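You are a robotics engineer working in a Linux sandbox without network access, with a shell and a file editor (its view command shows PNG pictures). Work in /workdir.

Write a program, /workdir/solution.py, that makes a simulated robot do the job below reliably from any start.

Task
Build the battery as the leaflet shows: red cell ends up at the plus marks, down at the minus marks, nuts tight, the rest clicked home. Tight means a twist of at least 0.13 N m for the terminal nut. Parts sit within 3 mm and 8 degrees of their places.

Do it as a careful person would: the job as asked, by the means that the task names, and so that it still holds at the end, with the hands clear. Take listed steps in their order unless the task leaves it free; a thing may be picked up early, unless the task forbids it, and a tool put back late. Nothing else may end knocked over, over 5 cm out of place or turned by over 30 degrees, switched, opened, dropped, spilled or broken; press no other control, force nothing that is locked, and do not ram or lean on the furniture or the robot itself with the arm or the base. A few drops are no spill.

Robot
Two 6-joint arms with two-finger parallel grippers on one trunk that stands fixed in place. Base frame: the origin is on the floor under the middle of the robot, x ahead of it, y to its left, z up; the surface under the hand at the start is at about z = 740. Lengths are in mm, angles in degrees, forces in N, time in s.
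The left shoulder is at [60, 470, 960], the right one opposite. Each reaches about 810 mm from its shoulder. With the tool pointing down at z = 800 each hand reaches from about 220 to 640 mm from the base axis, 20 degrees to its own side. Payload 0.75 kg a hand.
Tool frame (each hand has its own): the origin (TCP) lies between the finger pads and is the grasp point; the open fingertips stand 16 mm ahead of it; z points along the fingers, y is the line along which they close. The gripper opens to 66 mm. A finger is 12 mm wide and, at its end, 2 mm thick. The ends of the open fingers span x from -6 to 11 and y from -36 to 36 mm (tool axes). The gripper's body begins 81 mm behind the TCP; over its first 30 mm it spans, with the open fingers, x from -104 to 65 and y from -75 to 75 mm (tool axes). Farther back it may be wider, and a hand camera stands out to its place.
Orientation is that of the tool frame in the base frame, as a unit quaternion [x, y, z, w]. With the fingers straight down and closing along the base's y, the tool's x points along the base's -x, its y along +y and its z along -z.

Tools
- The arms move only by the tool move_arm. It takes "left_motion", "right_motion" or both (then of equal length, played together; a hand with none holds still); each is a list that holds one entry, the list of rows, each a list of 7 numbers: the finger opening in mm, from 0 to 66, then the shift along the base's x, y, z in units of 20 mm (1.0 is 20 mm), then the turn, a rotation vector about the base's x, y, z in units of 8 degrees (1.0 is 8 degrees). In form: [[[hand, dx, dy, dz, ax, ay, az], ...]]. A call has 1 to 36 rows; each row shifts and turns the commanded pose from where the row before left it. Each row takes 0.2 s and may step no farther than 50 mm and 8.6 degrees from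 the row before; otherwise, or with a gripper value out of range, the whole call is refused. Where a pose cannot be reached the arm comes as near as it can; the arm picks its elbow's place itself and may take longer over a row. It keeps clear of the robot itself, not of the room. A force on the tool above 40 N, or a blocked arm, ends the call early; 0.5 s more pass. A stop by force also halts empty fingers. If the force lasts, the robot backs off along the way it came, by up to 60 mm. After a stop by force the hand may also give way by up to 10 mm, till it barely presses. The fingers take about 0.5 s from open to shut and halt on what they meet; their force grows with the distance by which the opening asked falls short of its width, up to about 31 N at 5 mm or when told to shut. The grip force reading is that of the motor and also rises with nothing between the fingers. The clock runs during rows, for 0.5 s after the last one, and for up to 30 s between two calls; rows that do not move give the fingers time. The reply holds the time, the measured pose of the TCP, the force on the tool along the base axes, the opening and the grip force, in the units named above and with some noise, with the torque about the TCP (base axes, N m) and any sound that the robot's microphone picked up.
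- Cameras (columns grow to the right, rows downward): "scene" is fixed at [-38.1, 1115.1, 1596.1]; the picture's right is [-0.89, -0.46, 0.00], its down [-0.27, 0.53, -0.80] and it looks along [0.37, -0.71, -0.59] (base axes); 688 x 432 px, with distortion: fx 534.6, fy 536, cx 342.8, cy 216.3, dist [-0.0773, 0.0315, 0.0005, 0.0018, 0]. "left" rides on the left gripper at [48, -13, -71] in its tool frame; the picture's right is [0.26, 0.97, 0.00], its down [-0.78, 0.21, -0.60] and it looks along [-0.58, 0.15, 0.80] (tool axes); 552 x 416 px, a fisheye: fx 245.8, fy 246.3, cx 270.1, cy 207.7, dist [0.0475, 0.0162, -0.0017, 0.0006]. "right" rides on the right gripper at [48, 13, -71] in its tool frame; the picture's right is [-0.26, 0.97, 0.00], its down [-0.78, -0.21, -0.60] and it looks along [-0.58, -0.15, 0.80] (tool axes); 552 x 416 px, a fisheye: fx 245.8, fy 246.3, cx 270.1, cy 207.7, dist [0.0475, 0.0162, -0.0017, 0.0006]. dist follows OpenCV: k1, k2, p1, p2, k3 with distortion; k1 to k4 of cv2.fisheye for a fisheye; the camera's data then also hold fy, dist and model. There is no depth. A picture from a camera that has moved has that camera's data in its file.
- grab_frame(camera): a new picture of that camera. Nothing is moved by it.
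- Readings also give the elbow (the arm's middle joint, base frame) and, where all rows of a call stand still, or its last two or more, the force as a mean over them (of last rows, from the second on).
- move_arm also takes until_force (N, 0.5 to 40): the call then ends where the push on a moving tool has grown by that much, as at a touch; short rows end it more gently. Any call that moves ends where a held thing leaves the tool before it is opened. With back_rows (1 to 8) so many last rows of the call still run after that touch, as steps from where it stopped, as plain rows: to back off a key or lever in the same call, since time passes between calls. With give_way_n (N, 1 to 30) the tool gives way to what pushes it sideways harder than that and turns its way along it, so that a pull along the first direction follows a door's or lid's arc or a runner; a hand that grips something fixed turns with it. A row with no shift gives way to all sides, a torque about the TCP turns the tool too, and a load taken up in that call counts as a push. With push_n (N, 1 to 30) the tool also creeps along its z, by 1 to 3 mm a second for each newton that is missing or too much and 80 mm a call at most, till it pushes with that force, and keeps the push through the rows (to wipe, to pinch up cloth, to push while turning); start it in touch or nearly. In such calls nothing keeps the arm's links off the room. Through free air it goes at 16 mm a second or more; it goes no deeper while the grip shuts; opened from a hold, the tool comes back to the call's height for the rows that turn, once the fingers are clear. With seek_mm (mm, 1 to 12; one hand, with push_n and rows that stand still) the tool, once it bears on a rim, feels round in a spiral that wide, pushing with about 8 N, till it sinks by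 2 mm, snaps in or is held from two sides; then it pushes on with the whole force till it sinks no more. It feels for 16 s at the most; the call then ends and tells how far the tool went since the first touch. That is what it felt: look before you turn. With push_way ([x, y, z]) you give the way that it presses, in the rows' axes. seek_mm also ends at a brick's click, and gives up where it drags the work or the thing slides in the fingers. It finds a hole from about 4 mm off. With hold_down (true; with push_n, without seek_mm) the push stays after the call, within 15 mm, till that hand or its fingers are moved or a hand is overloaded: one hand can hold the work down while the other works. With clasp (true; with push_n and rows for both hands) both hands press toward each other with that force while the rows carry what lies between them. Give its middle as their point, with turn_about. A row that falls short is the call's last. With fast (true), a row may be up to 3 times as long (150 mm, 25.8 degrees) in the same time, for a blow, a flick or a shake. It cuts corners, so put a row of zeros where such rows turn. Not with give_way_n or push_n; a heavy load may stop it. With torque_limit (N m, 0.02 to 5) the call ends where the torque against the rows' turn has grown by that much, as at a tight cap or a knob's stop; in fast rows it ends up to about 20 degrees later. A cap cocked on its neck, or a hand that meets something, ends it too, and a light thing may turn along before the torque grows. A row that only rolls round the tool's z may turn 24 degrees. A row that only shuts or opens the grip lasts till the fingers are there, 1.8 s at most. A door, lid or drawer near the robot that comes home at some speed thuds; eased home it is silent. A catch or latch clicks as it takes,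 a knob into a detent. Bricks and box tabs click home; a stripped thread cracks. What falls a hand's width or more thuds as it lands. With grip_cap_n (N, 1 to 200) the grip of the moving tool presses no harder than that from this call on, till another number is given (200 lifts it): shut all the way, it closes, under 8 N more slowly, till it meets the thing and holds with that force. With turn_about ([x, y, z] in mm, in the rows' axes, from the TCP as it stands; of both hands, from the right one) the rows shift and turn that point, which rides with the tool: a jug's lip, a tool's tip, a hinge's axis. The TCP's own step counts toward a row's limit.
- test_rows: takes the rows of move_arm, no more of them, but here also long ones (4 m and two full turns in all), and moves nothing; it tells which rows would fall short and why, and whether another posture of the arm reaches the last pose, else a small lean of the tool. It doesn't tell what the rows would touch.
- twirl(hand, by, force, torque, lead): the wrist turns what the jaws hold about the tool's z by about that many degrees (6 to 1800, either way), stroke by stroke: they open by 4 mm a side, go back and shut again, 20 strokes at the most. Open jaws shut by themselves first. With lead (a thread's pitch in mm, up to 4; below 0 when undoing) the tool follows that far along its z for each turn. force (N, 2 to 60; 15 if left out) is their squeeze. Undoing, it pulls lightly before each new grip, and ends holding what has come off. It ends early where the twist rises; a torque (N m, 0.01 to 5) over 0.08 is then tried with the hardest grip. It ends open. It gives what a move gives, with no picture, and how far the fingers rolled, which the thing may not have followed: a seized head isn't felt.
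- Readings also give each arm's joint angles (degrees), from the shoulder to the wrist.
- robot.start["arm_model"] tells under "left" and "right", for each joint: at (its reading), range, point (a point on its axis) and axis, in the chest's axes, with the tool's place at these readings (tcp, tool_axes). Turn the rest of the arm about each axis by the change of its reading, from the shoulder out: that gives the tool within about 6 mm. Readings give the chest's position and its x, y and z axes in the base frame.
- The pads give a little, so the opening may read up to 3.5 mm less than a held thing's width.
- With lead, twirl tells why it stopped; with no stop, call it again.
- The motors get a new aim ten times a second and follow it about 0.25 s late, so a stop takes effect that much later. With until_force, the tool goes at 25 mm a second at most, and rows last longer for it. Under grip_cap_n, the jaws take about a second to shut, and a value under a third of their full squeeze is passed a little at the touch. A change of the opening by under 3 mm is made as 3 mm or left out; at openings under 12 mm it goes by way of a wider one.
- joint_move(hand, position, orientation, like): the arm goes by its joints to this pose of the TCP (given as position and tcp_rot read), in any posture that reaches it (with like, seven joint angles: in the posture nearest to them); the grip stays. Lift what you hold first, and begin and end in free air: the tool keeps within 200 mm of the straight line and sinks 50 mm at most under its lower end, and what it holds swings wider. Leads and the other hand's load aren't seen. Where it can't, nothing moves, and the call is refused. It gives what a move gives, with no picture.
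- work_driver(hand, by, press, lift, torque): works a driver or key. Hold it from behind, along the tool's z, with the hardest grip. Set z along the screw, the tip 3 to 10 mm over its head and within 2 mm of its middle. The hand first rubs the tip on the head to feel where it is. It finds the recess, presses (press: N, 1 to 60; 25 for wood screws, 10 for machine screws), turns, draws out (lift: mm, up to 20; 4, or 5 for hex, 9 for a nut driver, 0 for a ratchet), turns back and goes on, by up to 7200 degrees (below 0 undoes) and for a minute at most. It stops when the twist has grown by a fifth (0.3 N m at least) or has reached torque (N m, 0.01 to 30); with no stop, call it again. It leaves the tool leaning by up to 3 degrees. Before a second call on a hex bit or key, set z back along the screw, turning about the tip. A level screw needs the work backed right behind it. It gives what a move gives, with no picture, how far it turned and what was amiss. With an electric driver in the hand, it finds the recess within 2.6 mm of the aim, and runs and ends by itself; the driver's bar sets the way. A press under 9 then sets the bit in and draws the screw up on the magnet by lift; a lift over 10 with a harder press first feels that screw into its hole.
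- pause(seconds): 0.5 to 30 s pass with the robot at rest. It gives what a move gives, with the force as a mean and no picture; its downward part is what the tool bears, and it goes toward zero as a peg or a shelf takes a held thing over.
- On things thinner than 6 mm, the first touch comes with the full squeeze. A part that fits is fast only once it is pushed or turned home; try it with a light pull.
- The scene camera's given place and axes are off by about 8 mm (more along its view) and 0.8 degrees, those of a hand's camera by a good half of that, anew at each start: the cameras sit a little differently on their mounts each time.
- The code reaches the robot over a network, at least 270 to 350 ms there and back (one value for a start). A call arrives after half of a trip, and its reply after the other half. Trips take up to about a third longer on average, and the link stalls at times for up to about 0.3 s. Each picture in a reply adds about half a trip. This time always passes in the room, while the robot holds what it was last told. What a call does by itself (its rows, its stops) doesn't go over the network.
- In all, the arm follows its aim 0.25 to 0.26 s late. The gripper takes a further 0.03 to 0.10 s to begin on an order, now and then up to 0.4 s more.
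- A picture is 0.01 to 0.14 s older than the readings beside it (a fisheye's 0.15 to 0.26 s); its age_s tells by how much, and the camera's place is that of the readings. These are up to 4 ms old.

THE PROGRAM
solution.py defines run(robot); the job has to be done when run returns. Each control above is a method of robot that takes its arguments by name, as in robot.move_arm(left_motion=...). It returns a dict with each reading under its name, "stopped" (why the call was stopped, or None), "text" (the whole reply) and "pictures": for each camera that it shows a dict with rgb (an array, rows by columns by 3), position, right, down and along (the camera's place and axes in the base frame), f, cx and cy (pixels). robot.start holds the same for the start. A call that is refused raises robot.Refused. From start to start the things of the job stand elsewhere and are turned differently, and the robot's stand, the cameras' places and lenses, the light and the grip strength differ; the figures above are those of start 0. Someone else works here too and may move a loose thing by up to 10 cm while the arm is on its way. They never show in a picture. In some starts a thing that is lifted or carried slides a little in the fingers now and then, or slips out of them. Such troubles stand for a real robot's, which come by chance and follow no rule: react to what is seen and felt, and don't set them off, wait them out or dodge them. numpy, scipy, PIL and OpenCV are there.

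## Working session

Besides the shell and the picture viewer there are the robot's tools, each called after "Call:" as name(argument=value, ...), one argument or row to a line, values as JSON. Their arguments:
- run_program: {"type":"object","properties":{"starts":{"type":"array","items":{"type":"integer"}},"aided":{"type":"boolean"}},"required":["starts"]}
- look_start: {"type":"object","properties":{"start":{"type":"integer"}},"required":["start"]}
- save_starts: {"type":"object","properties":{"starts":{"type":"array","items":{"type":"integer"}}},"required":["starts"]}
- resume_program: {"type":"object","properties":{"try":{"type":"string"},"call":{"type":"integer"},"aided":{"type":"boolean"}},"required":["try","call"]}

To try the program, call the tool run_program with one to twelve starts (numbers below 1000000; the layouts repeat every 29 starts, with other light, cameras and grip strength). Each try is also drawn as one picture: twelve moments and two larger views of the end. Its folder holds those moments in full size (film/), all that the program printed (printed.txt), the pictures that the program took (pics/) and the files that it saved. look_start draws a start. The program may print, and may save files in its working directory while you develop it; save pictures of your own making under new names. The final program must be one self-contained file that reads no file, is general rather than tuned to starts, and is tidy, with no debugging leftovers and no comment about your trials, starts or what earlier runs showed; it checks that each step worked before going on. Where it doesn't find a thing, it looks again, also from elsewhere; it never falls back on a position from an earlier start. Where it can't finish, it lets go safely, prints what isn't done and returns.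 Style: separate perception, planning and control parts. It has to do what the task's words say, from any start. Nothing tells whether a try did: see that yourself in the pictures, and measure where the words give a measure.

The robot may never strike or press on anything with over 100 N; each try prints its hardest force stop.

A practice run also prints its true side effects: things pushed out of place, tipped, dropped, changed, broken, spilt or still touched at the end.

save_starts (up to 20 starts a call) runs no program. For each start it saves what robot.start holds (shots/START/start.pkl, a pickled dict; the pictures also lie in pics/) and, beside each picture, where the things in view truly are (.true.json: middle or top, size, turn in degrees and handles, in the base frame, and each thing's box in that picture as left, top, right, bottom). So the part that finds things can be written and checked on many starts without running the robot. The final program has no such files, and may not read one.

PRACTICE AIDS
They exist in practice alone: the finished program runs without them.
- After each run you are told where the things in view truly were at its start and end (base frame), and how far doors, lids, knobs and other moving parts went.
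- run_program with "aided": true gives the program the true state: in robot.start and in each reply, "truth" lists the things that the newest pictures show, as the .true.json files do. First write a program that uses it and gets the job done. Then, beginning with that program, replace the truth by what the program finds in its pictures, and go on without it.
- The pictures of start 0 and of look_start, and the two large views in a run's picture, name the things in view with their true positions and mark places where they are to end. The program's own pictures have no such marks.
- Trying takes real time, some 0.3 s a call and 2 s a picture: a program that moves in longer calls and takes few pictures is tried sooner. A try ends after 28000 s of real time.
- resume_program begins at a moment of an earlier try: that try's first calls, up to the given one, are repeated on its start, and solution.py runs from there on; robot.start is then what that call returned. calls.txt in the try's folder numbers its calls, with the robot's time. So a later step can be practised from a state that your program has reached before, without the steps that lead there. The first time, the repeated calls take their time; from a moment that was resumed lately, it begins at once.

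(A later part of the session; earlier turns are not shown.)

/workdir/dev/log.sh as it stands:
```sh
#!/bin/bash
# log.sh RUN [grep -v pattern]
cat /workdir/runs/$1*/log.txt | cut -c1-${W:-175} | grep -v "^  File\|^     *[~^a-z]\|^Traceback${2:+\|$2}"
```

```bash
cd /workdir; W=200 dev/log.sh 029 "423.0" | sed 's/\.0\([],)]\)/\1/g' | head -110
```

```text
  #574 stroke True 139.1 [0.1 1.4 0.8] 18.3 [3.5 6.5 4.1] [16.0 -9.0 9] [('sing', [270, -32], 740, -89), (' nut', [268, 30], 829, 153)]
  #579 back [1.5 1.5 1.9] 18.3 [-1.0 -9.0 4]
  #581 stroke True 140.0 [0.1 2.1 1.3] 18.3 [1.7 4.6 0.3] [24.0 -4.0 5] [('sing', [270, -32], 740, -88), (' nut', [268, 30], 829, -118)]
  #588 back [0.4 1.0 0.8] 19.2 [-5.0 -9.0 -7]
  #590 stroke True 139.4 [0.2 0.7 0.3] 18.3 [5.1 11.3 -1] [10.0 -5.0 10] [('sing', [270, -32], 740, -88), (' nut', [268, 30], 828, -27)]
  #597 back [-0.2 0.0 -0.1] 18.6 [10.0 1.0 3]
  #599 stroke True 139.6 [0.4 -0.5 -0.7] 18.3 [4.5 9.0 -0.6] [-8.0 5.0 13] [('sing', [270, -33], 740, -88), (' nut', [268, 29], 828, 62)]
  #606 back [-0.2 -0.2 -0.7] 18.3 [14.0 -2.0 4]
  #608 stroke True 139.2 [0.9 -0.6 -1.1] 18.3 [4.0 7.9 -2.1] [-10.0 -5.0 13] [('sing', [270, -33], 740, -88), (' nut', [269, 29], 827, 153)]
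  #615 back [-1.1 -1.2 -0.5] 18.3 [15.0 -3.0 9]
  #617 stroke True 139.6 [-0.8 -2.3 -1] 18.3 [3.2 8.9 -1.1] [-22.0 1.0 8] [('sing', [266, -33], 740, -90), (' nut', [267, 29], 826, -117)]
  #624 back [1.8 2.0 1.5] 18.3 [-2.0 12.0 8]
  #626 stroke True 139.0 [-3.8 5.4 0.7] 18.3 [4.9 14.6 -3.1] [-5.0 7.0 8] [('sing', [264, -32], 740, -92), (' nut', [266, 30], 826, -27)]
  #631 back [-1.4 -0.2 0.2] 18.3 [-18.0 -4.0 1]
  #633 stroke True 139.4 [-0.8 0.9 -0.5] 18.3 [4.2 8.2 0.4] [-14.0 -5.0 6] [('sing', [264, -32], 740, -93), (' nut', [267, 30], 825, 63)]
  #640 back [-0.9 0.8 1.6] 18.3 [10.0 -4.0 -10]
   #641 move_arm 1380.5 stopped in row 21 (right hand): the torque grew by the amount asked; the commanded pose is now the measured one ['stopped in row 21 (right hand): the torque grew by the amount 
  #642 stroke False 8.5 [-0.7 0.7 1.3] 18.3 [-2.1 -4.4 -2.9] [7.0 -21.0 -13] [('sing', [264, -32], 740, -93), (' nut', [267, 30], 825, -75)]
== checkpoint 648 seated t=1391 real 258
  #651 step -56 -55.7 19.5 [-2.6 -7.3 0.2] [4.0 -14.0 21] [('sing', [264, -32], 740, -93), (' nut', [267, 30], 825, -77)]
  #653 step -52 -51.8 19.5 [-2.3 -6.5 0.1] [1.0 -11.0 15] [('sing', [264, -32], 740, -93), (' nut', [267, 30], 825, -77)]
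  #655 step -48 -47.8 19.2 [-1.9 -3.3 1] [2.0 5.0 10] [('sing', [264, -32], 740, -93), (' nut', [267, 30], 825, -77)]
  #657 step -44 -43.7 18.9 [-3.6 -8.2 0.1] [19.0 -14.0 9] [('sing', [264, -32], 740, -93), (' nut', [267, 30], 825, -77)]
  #659 step -40 -39.7 18.6 [-2.1 -4.3 1.4] [-8.0 -8.0 -1] [('sing', [264, -32], 740, -93), (' nut', [267, 30], 825, -77)]
  #661 step -36 -35.8 18.3 [-2.9 -5.4 0.6] [15.0 1.0 15] [('sing', [264, -32], 740, -93), (' nut', [267, 30], 825, -77)]
  #663 step -32 -31.8 18.3 [-3.6 -8.1 0.1] [18.0 -1.0 18] [('sing', [264, -32], 740, -93), (' nut', [267, 30], 825, -80)]
  #665 step -28 -28.2 18.3 [-1.6 -4.4 0.4] [-3.0 -17.0 24] [('sing', [264, -32], 740, -93), (' nut', [267, 30], 825, -83)]
  #667 step -24 -24.2 18.3 [-1.3 -4.6 0.1] [-3.0 -17.0 24] [('sing', [264, -32], 740, -93), (' nut', [267, 30], 825, -87)]
  #669 step -20 -20.0 18.6 [-1.9 -5.2 0.1] [18.0 -8.0 31] [('sing', [264, -32], 740, -93), (' nut', [267, 30], 825, -90)]
  #671 step -16 -16.5 18.6 [-1.6 -4.3 0.3] [-2.0 -16.0 32] [('sing', [264, -32], 740, -93), (' nut', [268, 30], 825, -93)]
  #673 step -12 -12.5 18.6 [-3.3 -7.9 -0.2] [20.0 -9.0 34] [('sing', [264, -32], 740, -93), (' nut', [268, 30], 825, -96)]
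  #675 step -8 -8.5 18.6 [-3.1 -7.2 -0.2] [14.0 -6.0 40] [('sing', [264, -32], 740, -93), (' nut', [268, 30], 825, -100)]
  #677 step -4 -4.7 18.6 [-1.7 -4.7 -0] [-3.0 -21.0 39] [('sing', [264, -32], 740, -93), (' nut', [268, 30], 825, -103)]
  #679 step 0 -0.6 19.2 [-1.4 -4.7 0.1] [-3.0 -17.0 35] [('sing', [264, -32], 740, -93), (' nut', [268, 30], 825, -103)]
  #681 step 4 3.8 19.2 [1.4 3.3 3.9] [11.0 -11.0 27] [('sing', [264, -32], 740, -93), (' nut', [268, 30], 825, -104)]
  #683 step 8 7.5 19.5 [-2.8 -7.2 0.2] [12.0 -11.0 25] [('sing', [264, -32], 740, -93), (' nut', [268, 30], 825, -104)]
  #685 step 12 11.5 19.5 [-1.7 -4.7 0.1] [-5.0 -14.0 24] [('sing', [264, -32], 740, -93), (' nut', [268, 30], 825, -104)]
  #687 step 16 15.5 19.5 [1.4 3.0 2.7] [-9.0 -16.0 24] [('sing', [264, -32], 740, -93), (' nut', [268, 30], 825, -105)]
  #689 step 20 19.7 19.5 [-0.7 -1.1 2.2] [11.0 -2.0 17] [('sing', [264, -32], 740, -93), (' nut', [268, 30], 825, -105)]
  #691 step 24 23.7 19.5 [2.5 6.6 4.8] [-13.0 0.0 12] [('sing', [264, -32], 740, -93), (' nut', [268, 30], 825, -105)]
calls 693 t 1440.6 real 342
```

```bash
cd /workdir; ls; ls src dev; wc -l src/*.py
```

```text
dev
pics
runs
shots
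solution.py
src
start0
tmp
dev:
__pycache__
cam.py
ed.py
ex.py
lib.py
log.sh
measure.py
mont.py
tr.py
x.py

src:
00_head.py
10_geometry.py
15_arm.py
20_vision.py
25_hand.py
30_parts.py
40_calibration.py
45_survey.py
48_scene.py
50_planning.py
55_layout.py
60_arm_control.py
70_skills.py
75_fitting.py
80_job.py
   13 src/00_head.py
  156 src/10_geometry.py
   93 src/15_arm.py
  390 src/20_vision.py
   71 src/25_hand.py
  176 src/30_parts.py
   55 src/40_calibration.py
  101 src/45_survey.py
  102 src/48_scene.py
  218 src/50_planning.py
   91 src/55_layout.py
  202 src/60_arm_control.py
  229 src/70_skills.py
   81 src/75_fitting.py
  136 src/80_job.py
 2114 total
```

```bash
cd /workdir; cat src/00_head.py src/10_geometry.py src/15_arm.py
```

```text
"""Builds the long-range battery of the leaflet with two arms, guided by the hand cameras."""

import collections
import copy
import functools
import itertools
import math

import cv2
import numpy as np
from scipy.spatial import ConvexHull
from scipy.spatial.transform import Rotation

# ======================================================================================
# GEOMETRY: poses are 4 x 4 matrices, lengths are in mm, angles in degrees
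# ======================================================================================

TABLE = 740.0
EX, EY, EZ = np.eye(3)
DOWN = np.diag([-1.0, 1.0, -1.0])
SIDES = ("left", "right")


def norm(v):
    return float(np.linalg.norm(v))


def unit(v):
    v = np.asarray(v, float)
    return v / np.maximum(np.linalg.norm(v, axis=-1, keepdims=True), 1e-12)


def wrap(angle, period=360.0):
    return (angle + period / 2) % period - period / 2


def heading(v):
    return math.degrees(math.atan2(v[1], v[0]))


def bearing(angle):
    return np.array([math.cos(math.radians(angle)), math.sin(math.radians(angle)), 0.0])


def angle_between(a, b):
    return math.degrees(math.acos(np.clip(unit(a) @ unit(b), -1, 1)))


def turn(vector):
    """Rotation matrix of a rotation vector."""
    return cv2.Rodrigues(np.radians(np.asarray(vector, float)))[0]


def turn_vector(rot):
    return Rotation.from_matrix(rot).as_rotvec(degrees=True)


def turn_onto(a, b):
    """The smallest rotation that takes direction a to direction b."""
    axis = np.cross(unit(a), unit(b))
    return turn(unit(axis if norm(axis) > 1e-9 else np.cross(a, [0.3, 0.5, 0.8])) * angle_between(a, b))


def pose(at=(0, 0, 0), rot=None):
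    frame = np.eye(4)
    frame[:3, 3] = at
    if rot is not None:
        frame[:3, :3] = rot
    return frame


def flat_pose(at, yaw):
    return pose(at, turn(EZ * yaw))


def inverse(frame):
    return pose(-frame[:3, :3].T @ frame[:3, 3], frame[:3, :3].T)


def carry(frame, points):
    return np.asarray(points, float) @ frame[:3, :3].T + frame[:3, 3]


def shifted(frame, by):
    return pose(frame[:3, 3] + by, frame[:3, :3])


def turned_about(frame, rot, point):
    return pose(point + rot @ (frame[:3, 3] - point), rot @ frame[:3, :3])


def gap(a, b):
    """Shift and turn, in the outer frame, that take pose a to pose b."""
    return b[:3, 3] - a[:3, 3], turn_vector(b[:3, :3] @ a[:3, :3].T)


def offset_of(frame, reference):
    """Three shifts and three turns of a pose, in the frame of another."""
    offset = inverse(reference) @ frame
    return np.r_[offset[:3, 3], turn_vector(offset[:3, :3])]


def blend(a, b, share):
    shift, spin = gap(a, b)
    return pose(a[:3, 3] + shift * share, turn(spin * share) @ a[:3, :3])


def nudge(step):
    """Small pose from three shifts and three turns."""
    return pose(step[:3], turn(step[3:]))


class Solid:
    """A convex body: the points p with normals @ p <= offsets."""

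    def __init__(self, normals, offsets, corners):
        self.normals, self.offsets, self.corners = normals, offsets, corners
        self.middle = corners.mean(0)
        self.radius = np.linalg.norm(corners - self.middle, axis=1).max()

    @classmethod
    def hull(cls, corners):
        corners = np.asarray(corners, float)
        planes = np.unique(np.round(ConvexHull(corners).equations, 5), axis=0)
        return cls(planes[:, :3], -planes[:, 3], corners)

    @classmethod
    def box(cls, xs, ys, zs):
        return cls.hull(list(itertools.product(xs, ys, zs)))

    @classmethod
    def rod(cls, x, y, radius, zs):
        return cls.hull([bearing(a) * radius + [x, y, z] for a in range(0, 360, 30) for z in zs])

    def moved(self, frame):
        normals = self.normals @ frame[:3, :3].T
        return Solid(normals, self.offsets + normals @ frame[:3, 3], carry(frame, self.corners))

    def distance(self, points):
        """Lower bound of the distance of each point; negative inside."""
        return (points @ self.normals.T - self.offsets).max(-1)

    def hides(self, eye, points, margin):
        """Which points have this body, grown by margin, between them and the eye."""
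        room = self.offsets + margin - self.normals @ eye
        rate = (points - eye) @ self.normals.T
        rate = np.where(np.abs(rate) < 1e-9, 1e-9, rate)
        hit = room / rate
        enter = np.where(rate < 0, hit, 0.0).max(1)
        leave = np.where(rate > 0, hit, 1.0).min(1)
        return enter < np.minimum(leave, 1.0)


def placed(solids, frame):
    return [solid.moved(frame) for solid in solids]


def distance_to(solids, points):
    return np.min([solid.distance(points) for solid in solids] + [np.full(len(points), 1e3)], 0)


def spread_about(frame, point, shifts, turns):
    """Covariance of a pose in its own frame, from deviations along the outer axes and about a point."""
    swing = np.eye(6)
    swing[:3, 3:] = np.radians(np.cross(np.eye(3), frame[:3, 3] - point)).T
    swing = np.kron(np.eye(2), frame[:3, :3].T) @ swing
    return swing @ np.diag(np.r_[shifts, turns]**2.0) @ swing.T


# ======================================================================================
# GEOMETRY: the arm. Joints: waist, shoulder, elbow, forearm roll, wrist pitch, wrist roll
# ======================================================================================

SIGN = {"left": 1, "right": -1}
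SHOULDER = {side: np.array([60.0, 470.0 * SIGN[side], 960.0]) for side in SIDES}
UPPER_ARM, FOREARM, HAND_LENGTH, ELBOW_OFFSET = 305.9, 300.0, 199.7, 11.24
LONGEST_SPAN = 601.0
JOINT_LOW = np.array([-175.0, -104.0, 2.0, -175.0, -105.0, -175.0])
JOINT_HIGH = np.array([175.0, 70.0, 178.0, 175.0, 126.0, 175.0])


def arm_frames(side, q):
    """Pose of the tool, and a point on and the direction of each joint's axis."""
    rot = turn(EZ * q[0])
    elbow = SHOULDER[side] + rot @ turn(EY * (q[1] + ELBOW_OFFSET)) @ EZ * UPPER_ARM
    hinge = rot @ EY
    rot = rot @ turn(EY * (q[1] + q[2]))
    wrist, forearm = elbow + rot @ EZ * FOREARM, rot @ EZ
    rot = rot @ turn(EZ * q[3])
    pitch = rot @ EY
    rot = rot @ turn(EY * q[4]) @ turn(EZ * q[5])
    points = np.array([SHOULDER[side], SHOULDER[side], elbow, wrist, wrist, wrist])
    return pose(wrist + rot @ EZ * HAND_LENGTH, rot), points, np.array([EZ, hinge, hinge, forearm, pitch, rot @ EZ])


def forward(side, q):
    return arm_frames(side, q)[0]


def jacobian(side, q):
    """Shift of the TCP and turn of the tool for one degree of each joint."""
    tool, points, axes = arm_frames(side, q)
    return np.vstack([np.radians(np.cross(axes, tool[:3, 3] - points)).T, axes.T])


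def wrist_of(side, tool):
    """From the shoulder to the wrist."""
    return tool[:3, 3] - tool[:3, 2] * HAND_LENGTH - SHOULDER[side]


def within_reach(side, tool):
    """The pose itself, or drawn level toward the shoulder until the arm can take it."""
    wrist = wrist_of(side, tool)
    excess = norm(wrist[:2]) - math.sqrt(LONGEST_SPAN**2 - wrist[2]**2)
    return shifted(tool, -max(excess, 0) * bearing(heading(wrist)))


def joints_for(side, tool, near=None):
    """Joint angles for a tool pose, with the elbow up and, if given, nearest to other angles."""
    wrist = wrist_of(side, tool)
    span = np.clip(norm(wrist), 50, UPPER_ARM + FOREARM - 1e-3)
    upper = math.degrees(math.atan2(math.hypot(wrist[0], wrist[1]), wrist[2])
                         - math.acos((UPPER_ARM**2 + span**2 - FOREARM**2) / (2 * UPPER_ARM * span)))
    bend = math.degrees(math.acos((span**2 - UPPER_ARM**2 - FOREARM**2) / (2 * UPPER_ARM * FOREARM)))
    rest = (turn(EZ * heading(wrist)) @ turn(EY * (upper + bend))).T @ tool[:3, :3]
    q = np.array([heading(wrist), upper - ELBOW_OFFSET, bend + ELBOW_OFFSET, heading(rest[:2, 2]),
                  math.degrees(math.acos(np.clip(rest[2, 2], -1, 1))), heading([-rest[2, 0], rest[2, 1]])])
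    if near is not None:
        flipped = q * [1, 1, 1, 1, -1, 1] + [0, 0, 0, 180, 0, 180]
        q = min((near + wrap(option - near) for option in (q, flipped)), key=lambda option: norm(option - near))
    return q


def within_limits(q):
    return bool(((q > JOINT_LOW) & (q < JOINT_HIGH)).all())


def eased(count):
    """Shares of a way for about so many rows, the last of them ever shorter."""
    steps = np.cumsum([1.0] * (count - 1) + ([0.6, 0.3, 0.1] if count > 1 else [1.0]))
    return steps / steps[-1]


def straight_path(side, q, target, step=30.0):
    """Joint angles along the straight way of the tool to a pose."""
    start, path = forward(side, q), []
    shift, spin = gap(start, target)
    count = max(1, math.ceil(norm(shift) / step), math.ceil(norm(spin) / 7.0))
    for share in eased(count):
        q = joints_for(side, within_reach(side, blend(start, target, share)), q)
        path.append(q)
    return path


def joint_path(side, q, goal, step=40.0):
    """Joint angles along the straight way in joint space, close enough for one row each."""
    fine = [forward(side, q + (goal - q) * share) for share in np.linspace(0, 1, 9)]
    gaps = [gap(a, b) for a, b in zip(fine, fine[1:])]
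    count = math.ceil(8 * max(max(norm(shift) / step, norm(spin) / 7.5) for shift, spin in gaps) + 1e-6)
    return [q + (goal - q) * share for share in eased(count)]
```

```bash
cd /workdir; cat src/20_vision.py src/25_hand.py
```

```text
# ======================================================================================
# PERCEPTION 1: pictures, colours and edge fitting
# ======================================================================================

MAT_COLOUR = np.array([140.0, 180.0, 155.0], np.float32)
SWELL = 0.3

# hue from, hue to, least and most saturation, least and most brightness; the mat sets the white point
COLOURS = {
    "red": (-22, 12, 0.42, 1.1, 0.22, 9),
    "orange": (13, 36, 0.42, 1.1, 0.22, 9),
    "amber": (28, 52, 0.50, 1.1, 0.25, 9),
    "yellow": (38, 74, 0.42, 1.1, 0.20, 9),
    "green": (112, 154, 0.38, 1.1, 0.14, 9),
    "teal": (160, 196, 0.40, 1.1, 0.14, 9),
    "blue": (203, 245, 0.42, 1.1, 0.18, 9),
    "slate": (168, 290, 0.03, 0.30, 0.33, 0.85),
    "mat": (118, 162, 0.13, 0.36, 0.30, 9),
    "white": (-999, 999, -1, 0.17, 0.66, 9),
    "steel": (-999, 999, -1, 0.11, 0.42, 9),
    "dark": (-999, 999, -1, 1.1, -1, 0.30),
}


def ramp(x, edge, width):
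    return np.clip((x - edge) / width + 0.5, 0, 1)


def hsv_of(rgb):
    flat = np.ascontiguousarray(rgb, np.float32).reshape(-1, 1, 3) / 255.0
    hsv = cv2.cvtColor(flat, cv2.COLOR_RGB2HSV).reshape(rgb.shape)
    return np.where(hsv[..., 0] > 300, hsv[..., 0] - 360, hsv[..., 0]), hsv[..., 1], hsv[..., 2]


def likeness(hsv, colour):
    """How much (0 to 1) each pixel looks like the named colour."""
    hue, sat, val = hsv
    if colour == "cell":
        return np.maximum(likeness(hsv, "red"), likeness(hsv, "teal"))
    h0, h1, s0, s1, v0, v1 = COLOURS[colour]
    return (ramp(hue, h0, 8) * ramp(-hue, -h1, 8) * ramp(sat, s0, 0.14) * ramp(-sat, -s1, 0.1)
            * ramp(val, v0, 0.1) * ramp(-val, -v1, 0.16))


def mat_colour(rgb):
    """The colour that the green mat has in a raw picture; None if little of it shows."""
    pixels = rgb[::4, ::4].reshape(-1, 3).astype(np.float32) + 1
    logs = np.log(pixels)
    a, b = logs[:, 1] - logs[:, 0], logs[:, 1] - logs[:, 2]
    green = (a + b > 0.17) & (a > 0) & (a < 0.6) & (b > -0.1) & (b < 0.35) & (pixels[:, 1] > 60)
    counts, a_edges, b_edges = np.histogram2d(a[green], b[green], 40, ((0, 0.8), (-0.3, 0.5)))
    i, j = np.unravel_index(cv2.GaussianBlur(counts, (0, 0), 1.2).argmax(), counts.shape)
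    mat = green & (np.abs(a - a_edges[i] - 0.01) < 0.06) & (np.abs(b - b_edges[j] - 0.01) < 0.06)
    return np.median(pixels[mat], 0) if mat.mean() > 0.08 else None


class View:
    """A colour-balanced picture, its lens, the camera's pose and the bodies that block its sight."""

    def __init__(self, picture, eye, mat, blinds=(), side=None, motors=None):
        self.eye, self.blinds, self.layers = eye, list(blinds), {}
        self.side, self.motors = side, motors
        self.rgb = cv2.GaussianBlur(picture["rgb"].astype(np.float32) * (MAT_COLOUR / mat), (0, 0), 0.6)
        self.focal = np.array([picture["f"], picture.get("fy", picture["f"])])
        self.centre = np.array([picture["cx"], picture["cy"]])
        self.dist = np.asarray(picture["dist"], float)
        self.fisheye = picture["model"] == "fisheye"
        self.size = np.array(self.rgb.shape[1::-1])

    def hsv(self):
        return hsv_of(self.rgb)

    def without_picture(self):
        bare = copy.copy(self)
        bare.rgb, bare.hsv, bare.layers = None, None, None
        return bare

    def layer(self, kind):
        """A blurred map that is high on the inner side of edges of this kind."""
        if kind not in self.layers:
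            if kind in ("hole", "bright"):
                raw = np.log(self.rgb.sum(-1) + 30) * (-1.2 if kind == "hole" else 2.0)
            else:
                raw = likeness(self.hsv, kind)
            self.layers[kind] = cv2.GaussianBlur(raw.astype(np.float32), (0, 0), 1.2)
        return self.layers[kind]

    def lens(self, p):
        """Pixels of points given in the camera's frame."""
        k = self.dist
        if self.fisheye:
            radial = np.maximum(np.hypot(p[..., 0], p[..., 1]), 1e-9)
            angle = np.arctan2(radial, p[..., 2])
            a2 = np.minimum(angle * angle, 3.0)
            xy = p[..., :2] * (angle * (1 + a2 * (k[0] + a2 * (k[1] + a2 * (k[2] + a2 * k[3])))) / radial)[..., None]
        else:
            x, y = p[..., 0] / p[..., 2], p[..., 1] / p[..., 2]
            r2 = x * x + y * y
            swell = 1 + r2 * (k[0] + r2 * (k[1] + r2 * k[4]))
            xy = np.stack([x * swell + 2 * k[2] * x * y + k[3] * (r2 + 2 * x * x),
                           y * swell + k[2] * (r2 + 2 * y * y) + 2 * k[3] * x * y], -1)
        return xy * self.focal + self.centre

    def project(self, points):
        return self.lens(carry(inverse(self.eye), points))

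    def rays(self, pixels):
        """Unit directions, in the outer frame, of n x 2 pixels."""
        flat = ((np.asarray(pixels, float) - self.centre) / self.focal).reshape(-1, 1, 2)
        undo = cv2.fisheye.undistortPoints if self.fisheye else cv2.undistortPoints
        xy = undo(flat, np.eye(3), self.dist).reshape(-1, 2)
        return unit(np.column_stack([xy, np.ones(len(xy))])) @ self.eye[:3, :3].T

    def on_level(self, pixels, z):
        """Where the rays of these pixels meet the level plane at height z."""
        rays = self.rays(pixels)
        return self.eye[:3, 3] + rays * ((z - self.eye[2, 3]) / np.minimum(rays[:, 2:], -1e-3))

    def inside(self, pixels, border=4):
        within = ((pixels > border) & (pixels < self.size - 1 - border)).all(-1)
        if self.fisheye:
            within &= np.linalg.norm(pixels - self.size / 2, axis=-1) < 0.505 * self.size[0] - border
        return within

    def sees(self, points, others=(), margin=1.0):
        """Which points lie in the picture with nothing in front of them."""
        seen = self.inside(self.project(points))
        for solid in self.blinds + list(others):
            seen &= ~solid.hides(self.eye[:3, 3], points, margin)
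        return seen

    def sample(self, pixels, image=None):
        image = self.rgb if image is None else image
        flat = pixels.reshape(-1, 2).astype(np.float32)
        rows = np.concatenate([flat, np.zeros((512 - len(flat) % 512, 2), np.float32)]).reshape(-1, 512, 2)
        values = cv2.remap(image, rows, None, cv2.INTER_LINEAR, borderMode=cv2.BORDER_REPLICATE)
        return values.reshape(-1, *image.shape[2:])[:len(flat)].reshape(*pixels.shape[:-1], *image.shape[2:])


class Edges:
    """Points on a body's edges: place, direction along and across (outward), and the kind of contrast.

    A kind is the colour on the inner side; "hole" is darker inside, "bright" lighter inside.
    """

    def __init__(self, points=None, along=None, across=None, kind="any"):
        self.points = np.zeros((0, 3)) if points is None else np.asarray(points, float)
        self.along = np.broadcast_to(np.zeros(3) if along is None else along, self.points.shape)
        self.across = np.broadcast_to(np.zeros(3) if across is None else across, self.points.shape)
        self.kinds = np.broadcast_to(np.asarray(kind, "U8"), len(self.points))

    def __len__(self):
        return len(self.points)

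    def __getitem__(self, keep):
        return Edges(self.points[keep], self.along[keep], self.across[keep], self.kinds[keep])

    def __add__(self, other):
        return Edges(*(np.concatenate([getattr(self, name), getattr(other, name)])
                       for name in ("points", "along", "across", "kinds")))

    def moved(self, frame):
        rot = frame[:3, :3].T
        return Edges(carry(frame, self.points), self.along @ rot, self.across @ rot, self.kinds)

    def unhidden(self, eye, solids, margin=-0.4):
        keep = np.ones(len(self), bool)
        for solid in solids:
            keep &= ~solid.hides(eye, self.points, margin)
        return self[keep]

    def in_picture(self, view):
        """Pixels and outward pixel normals of edges given in the view's outer frame."""
        pixels = view.project(self.points)
        along = unit(view.project(self.points + 0.1 * self.along) - pixels)
        normals = along[:, ::-1] * [1, -1]
        outward = ((view.project(self.points + 0.1 * self.across) - pixels) * normals).sum(1)
        return pixels, normals * np.where(outward < 0, -1, 1)[:, None]


def line_edges(a, b, across, kind, spacing=2.0):
    a, b = np.asarray(a, float), np.asarray(b, float)
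    count = max(2, int(norm(b - a) / spacing))
    shares = (np.arange(count) + 1.0) / (count + 1)
    return Edges(a + shares[:, None] * (b - a), unit(b - a), unit(across), kind)


def ring_edges(centre, radius, kind, count=24, inward=False):
    angles = (np.arange(count) + 0.5) * 2 * np.pi / count
    out = np.column_stack([np.cos(angles), np.sin(angles), np.zeros(count)])
    return Edges(centre + radius * out, np.cross(EZ, out), -out if inward else out, kind)


def frame_edges(xs, ys, z, kind, spacing=2.0):
    """The four sides of a level rectangle."""
    edges = Edges()
    for end, sign in ((0, -1), (1, 1)):
        edges += line_edges([xs[end], ys[0], z], [xs[end], ys[1], z], sign * EX, kind, spacing)
        edges += line_edges([xs[0], ys[end], z], [xs[1], ys[end], z], sign * EY, kind, spacing)
    return edges


def rod_sides(eye, x, y, radius, zs, kind, spacing=2.0):
    """The two straight outlines of an upright cylinder, as seen from eye."""
    to_eye = np.array([eye[0] - x, eye[1] - y, 0.0])
    edges = Edges()
    if norm(to_eye) > radius * 1.3:
        for sign in (-1, 1):
            out = bearing(heading(to_eye) + sign * math.degrees(math.acos(radius / norm(to_eye))))
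            foot = np.array([x, y, 0.0]) + radius * out
            edges += line_edges(foot + zs[0] * EZ, foot + zs[1] * EZ, out, kind, spacing)
    return edges


def rod_rim(eye, centre, radius, up, kind, count=24, near_kind=None):
    """The rim of an upright cylinder's end (up: 1 top, -1 bottom) where it is outline, else as near_kind."""
    ring = ring_edges(np.asarray(centre, float), radius, kind, count)
    facing = (unit(eye - ring.points) * ring.across).sum(1)
    if (eye[2] - centre[2]) * up > 0:
        edges = ring[facing < 0.03]
        if near_kind:
            edges += ring_edges(np.asarray(centre, float), radius, near_kind, count)[facing > 0.12]
        return edges
    return Edges(ring.points, ring.along, ring.across + up * EZ, kind)[facing > 0.03]


def rod_edges(eye, radius, zs, kind, count=24, near_kind=None):
    """The whole outline of a cylinder round the z axis."""
    return (rod_sides(eye, 0, 0, radius, zs, kind) + rod_rim(eye, zs[0] * EZ, radius, -1, kind, count, near_kind)
            + rod_rim(eye, zs[1] * EZ, radius, 1, kind, count, near_kind))


def bore_edges(eye, x, y, radius, zs, kind, count=18):
    """The outline of what shows through a round hole."""
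    edges = Edges()
    for z, other in (zs, zs[::-1]):
        ring = ring_edges(np.array([x, y, z]), radius, kind, count, inward=True)
        through = ring.points + (eye - ring.points) * (other - z) / (eye[2] - z + 1e-6)
        edges += ring[np.hypot(through[:, 0] - x, through[:, 1] - y) < radius + 0.1]
    return edges


def box_edges(eye, xs, ys, zs, kind, crease=None, spacing=2.0):
    """The outline of a box as seen from eye; with crease, also the edges between two visible faces."""
    limits = np.array([xs, ys, zs], float)
    faces = {(axis, end): (eye[axis] - limits[axis, end]) * (2 * end - 1) for axis in range(3) for end in (0, 1)}
    edges = Edges()
    for first, second in itertools.combinations(faces, 2):
        shown = int(faces[first] > 0) + int(faces[second] > 0)
        if first[0] == second[0] or not shown or (shown == 2 and not crease):
            continue
        if shown == 2 and min(faces[first], faces[second]) < 0.15 * norm(eye - limits.mean(1)):
            continue
        ends, across = limits.T.copy(), np.zeros(3)
        for axis, end in (first, second):
            ends[:, axis], across[axis] = limits[axis, end], 2 * end - 1
        if shown == 2:
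            across[second[0]] = 0
        edges += line_edges(*ends, across, kind if shown == 1 else crease, spacing)
    return edges


def contrast(inner, outer, kinds):
    """How well (0 to 1) the colours on the two sides of each edge suit its kind."""
    suits = np.ones(inner.shape[:-1], np.float32)
    for kind in np.unique(kinds):
        rows = kinds == kind
        if kind in ("hole", "bright"):
            ratio = np.log((outer[rows].sum(-1) + 20) / (inner[rows].sum(-1) + 20))
            suits[rows] = np.clip(ratio / 0.7 if kind == "hole" else -ratio / 0.2, 0, 1)
        elif kind != "any":
            suits[rows] = np.clip(likeness(hsv_of(inner[rows]), kind) - likeness(hsv_of(outer[rows]), kind), 0, 1)
    return suits


def search_edges(view, pixels, normals, kinds, reach):
    """Along each normal, the offset in pixels of the best suited edge, and how sure it is (0 to 1)."""
    offsets = np.arange(-2 * reach - 4, 2 * reach + 4.5) / 2
    line = pixels[:, None] + offsets[None, :, None] * normals[:, None]
    sideways = (normals[:, ::-1] * [1, -1])[:, None]
    profile = sum(view.sample(line + step * sideways) for step in (-1.2, 0, 1.2)) / 3
    slope = np.linalg.norm(profile[:, 5:-3] - profile[:, 3:-5], axis=-1)
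    offsets = offsets[4:-4]
    sure = contrast(profile[:, :-8], profile[:, 8:], kinds) * slope / (slope + 8)
    peak = np.zeros_like(sure, bool)
    peak[:, 1:-1] = (slope[:, 1:-1] >= slope[:, :-2]) & (slope[:, 1:-1] > slope[:, 2:])
    merit = sure * peak * np.sqrt(slope) * np.exp(-0.5 * (offsets / (0.8 * reach + 0.5))**2)
    best = np.clip(merit.argmax(1), 1, len(offsets) - 2)
    rows = np.arange(len(best))
    before, at, after = (slope[rows, best + k] for k in (-1, 0, 1))
    fine = np.clip(0.5 * (before - after) / np.minimum(before - 2 * at + after, -1e-6), -0.5, 0.5)
    return offsets[best] + 0.5 * fine, (sure * peak)[rows, best]


class Fit:
    """A fitted pose, its covariance in its own frame, and how many of the expected edges were there."""

    def __init__(self, frame, covariance, found, expected, kinds=None):
        self.pose, self.covariance, self.found = frame, covariance, found
        self.support = found / max(expected, 1)
        self.by_kind = kinds or {}

    def good(self, support=0.55, found=12):
        return self.support >= support and self.found >= found


def visible_edges(view, shape, frame, others=()):
    """The edges of a shape at this pose that the view should show, in the shape's own frame.

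    Edges that run away from the eye are thinned out as much as they look shortened.
    """
    eye = carry(inverse(frame), view.eye[:3, 3])
    edges = shape(eye)
    lengths = np.linalg.norm(np.cross(edges.along, unit(edges.points - eye)), axis=1)
    edges = edges[np.diff(np.round(np.cumsum(lengths)), prepend=0) > 0]
    return edges[view.sees(carry(frame, edges.points), others)] if len(edges) else edges


def scan(view, shape, frames, shifts, others=()):
    """Tries each pose at each shift; returns the best score and pose."""
    best = (-1.0, frames[0])
    for frame in frames:
        edges = visible_edges(view, shape, frame, others)
        edges = edges[edges.kinds != "any"]
        if len(edges) < 6:
            continue
        edges = edges[np.linspace(0, len(edges) - 1, min(len(edges), 90)).astype(int)].moved(frame)
        normals = edges.in_picture(view)[1]
        pixels = view.project(edges.points[None] + shifts[:, None])
        score = np.zeros(len(shifts))
        for kind in np.unique(edges.kinds):
            rows, layer = edges.kinds == kind, view.layer(kind)
            step = (view.sample(pixels[:, rows] - 2.2 * normals[rows], layer)
                    - view.sample(pixels[:, rows] + 2.2 * normals[rows], layer))
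            score += np.clip(step, -0.4, 0.8).sum(1) / (len(edges) + 5)
        if score.max() > best[0]:
            best = (float(score.max()), shifted(frame, shifts[score.argmax()]))
    return best


def grid(step, *reaches):
    """Shifts on a regular grid; each reach is a vector out to the grid's border."""
    spans = [np.linspace(-1, 1, 2 * int(math.ceil(norm(reach) / step)) + 1) for reach in reaches]
    return np.array(list(itertools.product(*spans))) @ np.array(reaches, float)


def fit_pose(sights, start, spread, expect=None, reaches=(5, 3, 2), others=()):
    """Moves a body from start until its edges lie on those of the pictures.

    sights lists (view, shape) pairs. spread holds the six deviations, or the covariance, of the
    pose that is expected (start, unless given), in the body's own frame. Blur makes light things
    look a little larger or smaller; that swell is fitted along with the pose.
    """
    expect = start if expect is None else expect
    spread = np.asarray(spread, float)
    prior = np.eye(7) / SWELL**2
    prior[:6, :6] = np.linalg.inv(spread if spread.ndim == 2 else np.diag(spread**2))
    frame, swell = start, 0.0
    for reach in reaches:
        marks = []
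        for view, shape in sights:
            edges = visible_edges(view, shape, frame, others)
            if len(edges):
                pixels, normals = edges.moved(frame).in_picture(view)
                offset, sure = search_edges(view, pixels, normals, edges.kinds, reach)
                marks.append((view, edges, pixels + offset[:, None] * normals, normals, sure * (sure > 0.2)))
        if not marks:
            return Fit(frame, np.linalg.inv(prior)[:6, :6], 0, 1)
        sure = np.concatenate([mark[4] for mark in marks])
        kinds = np.concatenate([mark[1].kinds for mark in marks])
        swells = np.where(np.isin(kinds, ("hole", "dark")), -1.0, kinds != "any")

        def misses(trial):
            return swell * swells + np.concatenate([((view.project(carry(trial, edges.points)) - at) * normals).sum(1)
                                                    for view, edges, at, normals, _ in marks])

        miss = misses(frame)
        slopes = np.column_stack([(misses(frame @ nudge(0.05 * axis)) - miss) / 0.05 for axis in np.eye(6)] + [swells])
        for scale in (0.6, 0.4, 0.3, 0.25):
            weights = sure / (1 + (miss / (scale * reach))**2)**2 / 0.7**2
            normal = slopes.T @ (weights[:, None] * slopes) + prior
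            step = -np.linalg.solve(normal, slopes.T @ (weights * miss) + prior @ np.r_[offset_of(frame, expect), swell])
            frame, swell = frame @ nudge(step[:6]), swell + step[6]
            miss = misses(frame)
    there = (sure > 0) & (np.abs(miss) < 1.2)
    return Fit(frame, np.linalg.inv(normal)[:6, :6], int(there.sum()), len(there),
               {str(kind): float(there[kinds == kind].mean()) for kind in np.unique(kinds)})


# ======================================================================================
# PERCEPTION 2: the gripper and where its camera sits
# ======================================================================================

OPEN = 66.0
TIP = np.array([3.7, 0.0, 16.0])

# Corners of one finger in the tool frame: x, distance outward from the gripping face, z
FINGER_BLADE = [(-1.2, 0, 16), (8.6, 0, 16), (-1.2, 2.3, 16), (8.6, 2.3, 16), (17, 4, -25), (17, 20, -25),
                (-16, 20, -25), (-26, 6.5, -52), (-26, 28, -52)]
FINGER_ROOT = [(17, 4, -25), (17, 20, -25), (27, 5, -42), (27, 27, -42), (27, 7, -55), (27, 28, -55),
               (-26, 6.5, -52), (-26, 28, -52), (-20, 8, -81), (20, 8, -81), (-20, 34, -81), (20, 34, -81)]
# The finger rail, the two cameras and the wrist, as spans in x, y and z
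HAND_BOXES = [((-25, 25), (-75, 75), (-111, -81)), ((-104, -25), (-22, 22), (-125, -81)),
              ((20, 65), (-30, 30), (-95, -62)), ((-35, 35), (-40, 40), (-215, -111))]
HAND_BODY = [Solid.box(*spans) for spans in HAND_BOXES]


def nominal_mount(side):
    """The camera's pose in the tool frame, as the robot reports it."""
    s = SIGN[side]
    u, _, v = np.linalg.svd([[0.256 * s, -0.7757, -0.5769], [0.9667, 0.2055 * s, 0.1528 * s], [0, -0.5968, 0.8024]])
    return pose([48.0, -12.8 * s, -70.9], u @ v)


@functools.cache
def one_finger(sign):
    return [Solid.hull([(x, sign * out, z) for x, out, z in part]) for part in (FINGER_BLADE, FINGER_ROOT)]


def finger_solids(width):
    return [solid for sign in (-1, 1) for solid in placed(one_finger(sign), pose(sign * width / 2 * EY))]


@functools.cache
def hand_points(width):
    """Points all over the fingers and on the front and sides of the hand's body."""
    points = []
    for sign, back in itertools.product((-1, 1), (0, 5, 11, 19, 29, 41, 55, 68)):
        xs = (-1.2 - 0.365 * back, 8.6 + 0.2 * back + 0.4 * max(back - 41, 0) * (back < 60) + 5 * (back > 60))
        inner, outer = 0.1 * back, min(2.3 + 0.43 * back, 28)
        points += [(x, sign * (width / 2 + out), 16 - back) for out in (inner, outer)
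                   for x in np.linspace(*xs, 3 + back // 25)]
    for xs, ys, zs in HAND_BOXES:
        front = itertools.product(*(np.linspace(*span, 2 + int(span[1] - span[0]) // 20) for span in (xs, ys)))
        points += [(x, y, zs[1]) for x, y in front] + list(itertools.product(xs, ys, (zs[0], sum(zs) / 2)))
    return np.array(points, float)


def finger_shape(width):
    edges = Edges()
    for s in (-1, 1):
        y = s * width / 2
        edges += line_edges([-1.15, y, 16], [-23.4, y + s * 6.2, -45], [-1, -0.5 * s, 0], "dark", 3)
        edges += line_edges([0, y, 16], [7.5, y, 16], [0, -0.5 * s, 1], "dark", 1)
        edges += line_edges([8.62, y + s * 2.25, 16], [16.82, y + s * 19.96, -25], [1, 0.3 * s, 0.3], "dark", 2.3)
    return lambda eye: edges


def find_mount(side, shots):
    """The camera's true pose in the tool frame, from (view, opening) pairs of the empty hand; None on failure."""
    sights = [(view, finger_shape(width)) for view, width in shots]
    for view, _ in sights:
        view.eye, view.blinds = nominal_mount(side), []
    shifts = grid(1.5, 12 * EX, 10 * EY, 15 * EZ)
    fits = [fit_pose(sights, scan(view, shape, [pose()], shifts)[1], [6, 6, 6, 0.4, 0.4, 0.4], pose(), (10, 6, 3, 2))
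            for view, shape in sights]
    best = max(fits, key=lambda fit: fit.support)
    return inverse(best.pose) @ nominal_mount(side) if best.good(0.6) else None
```

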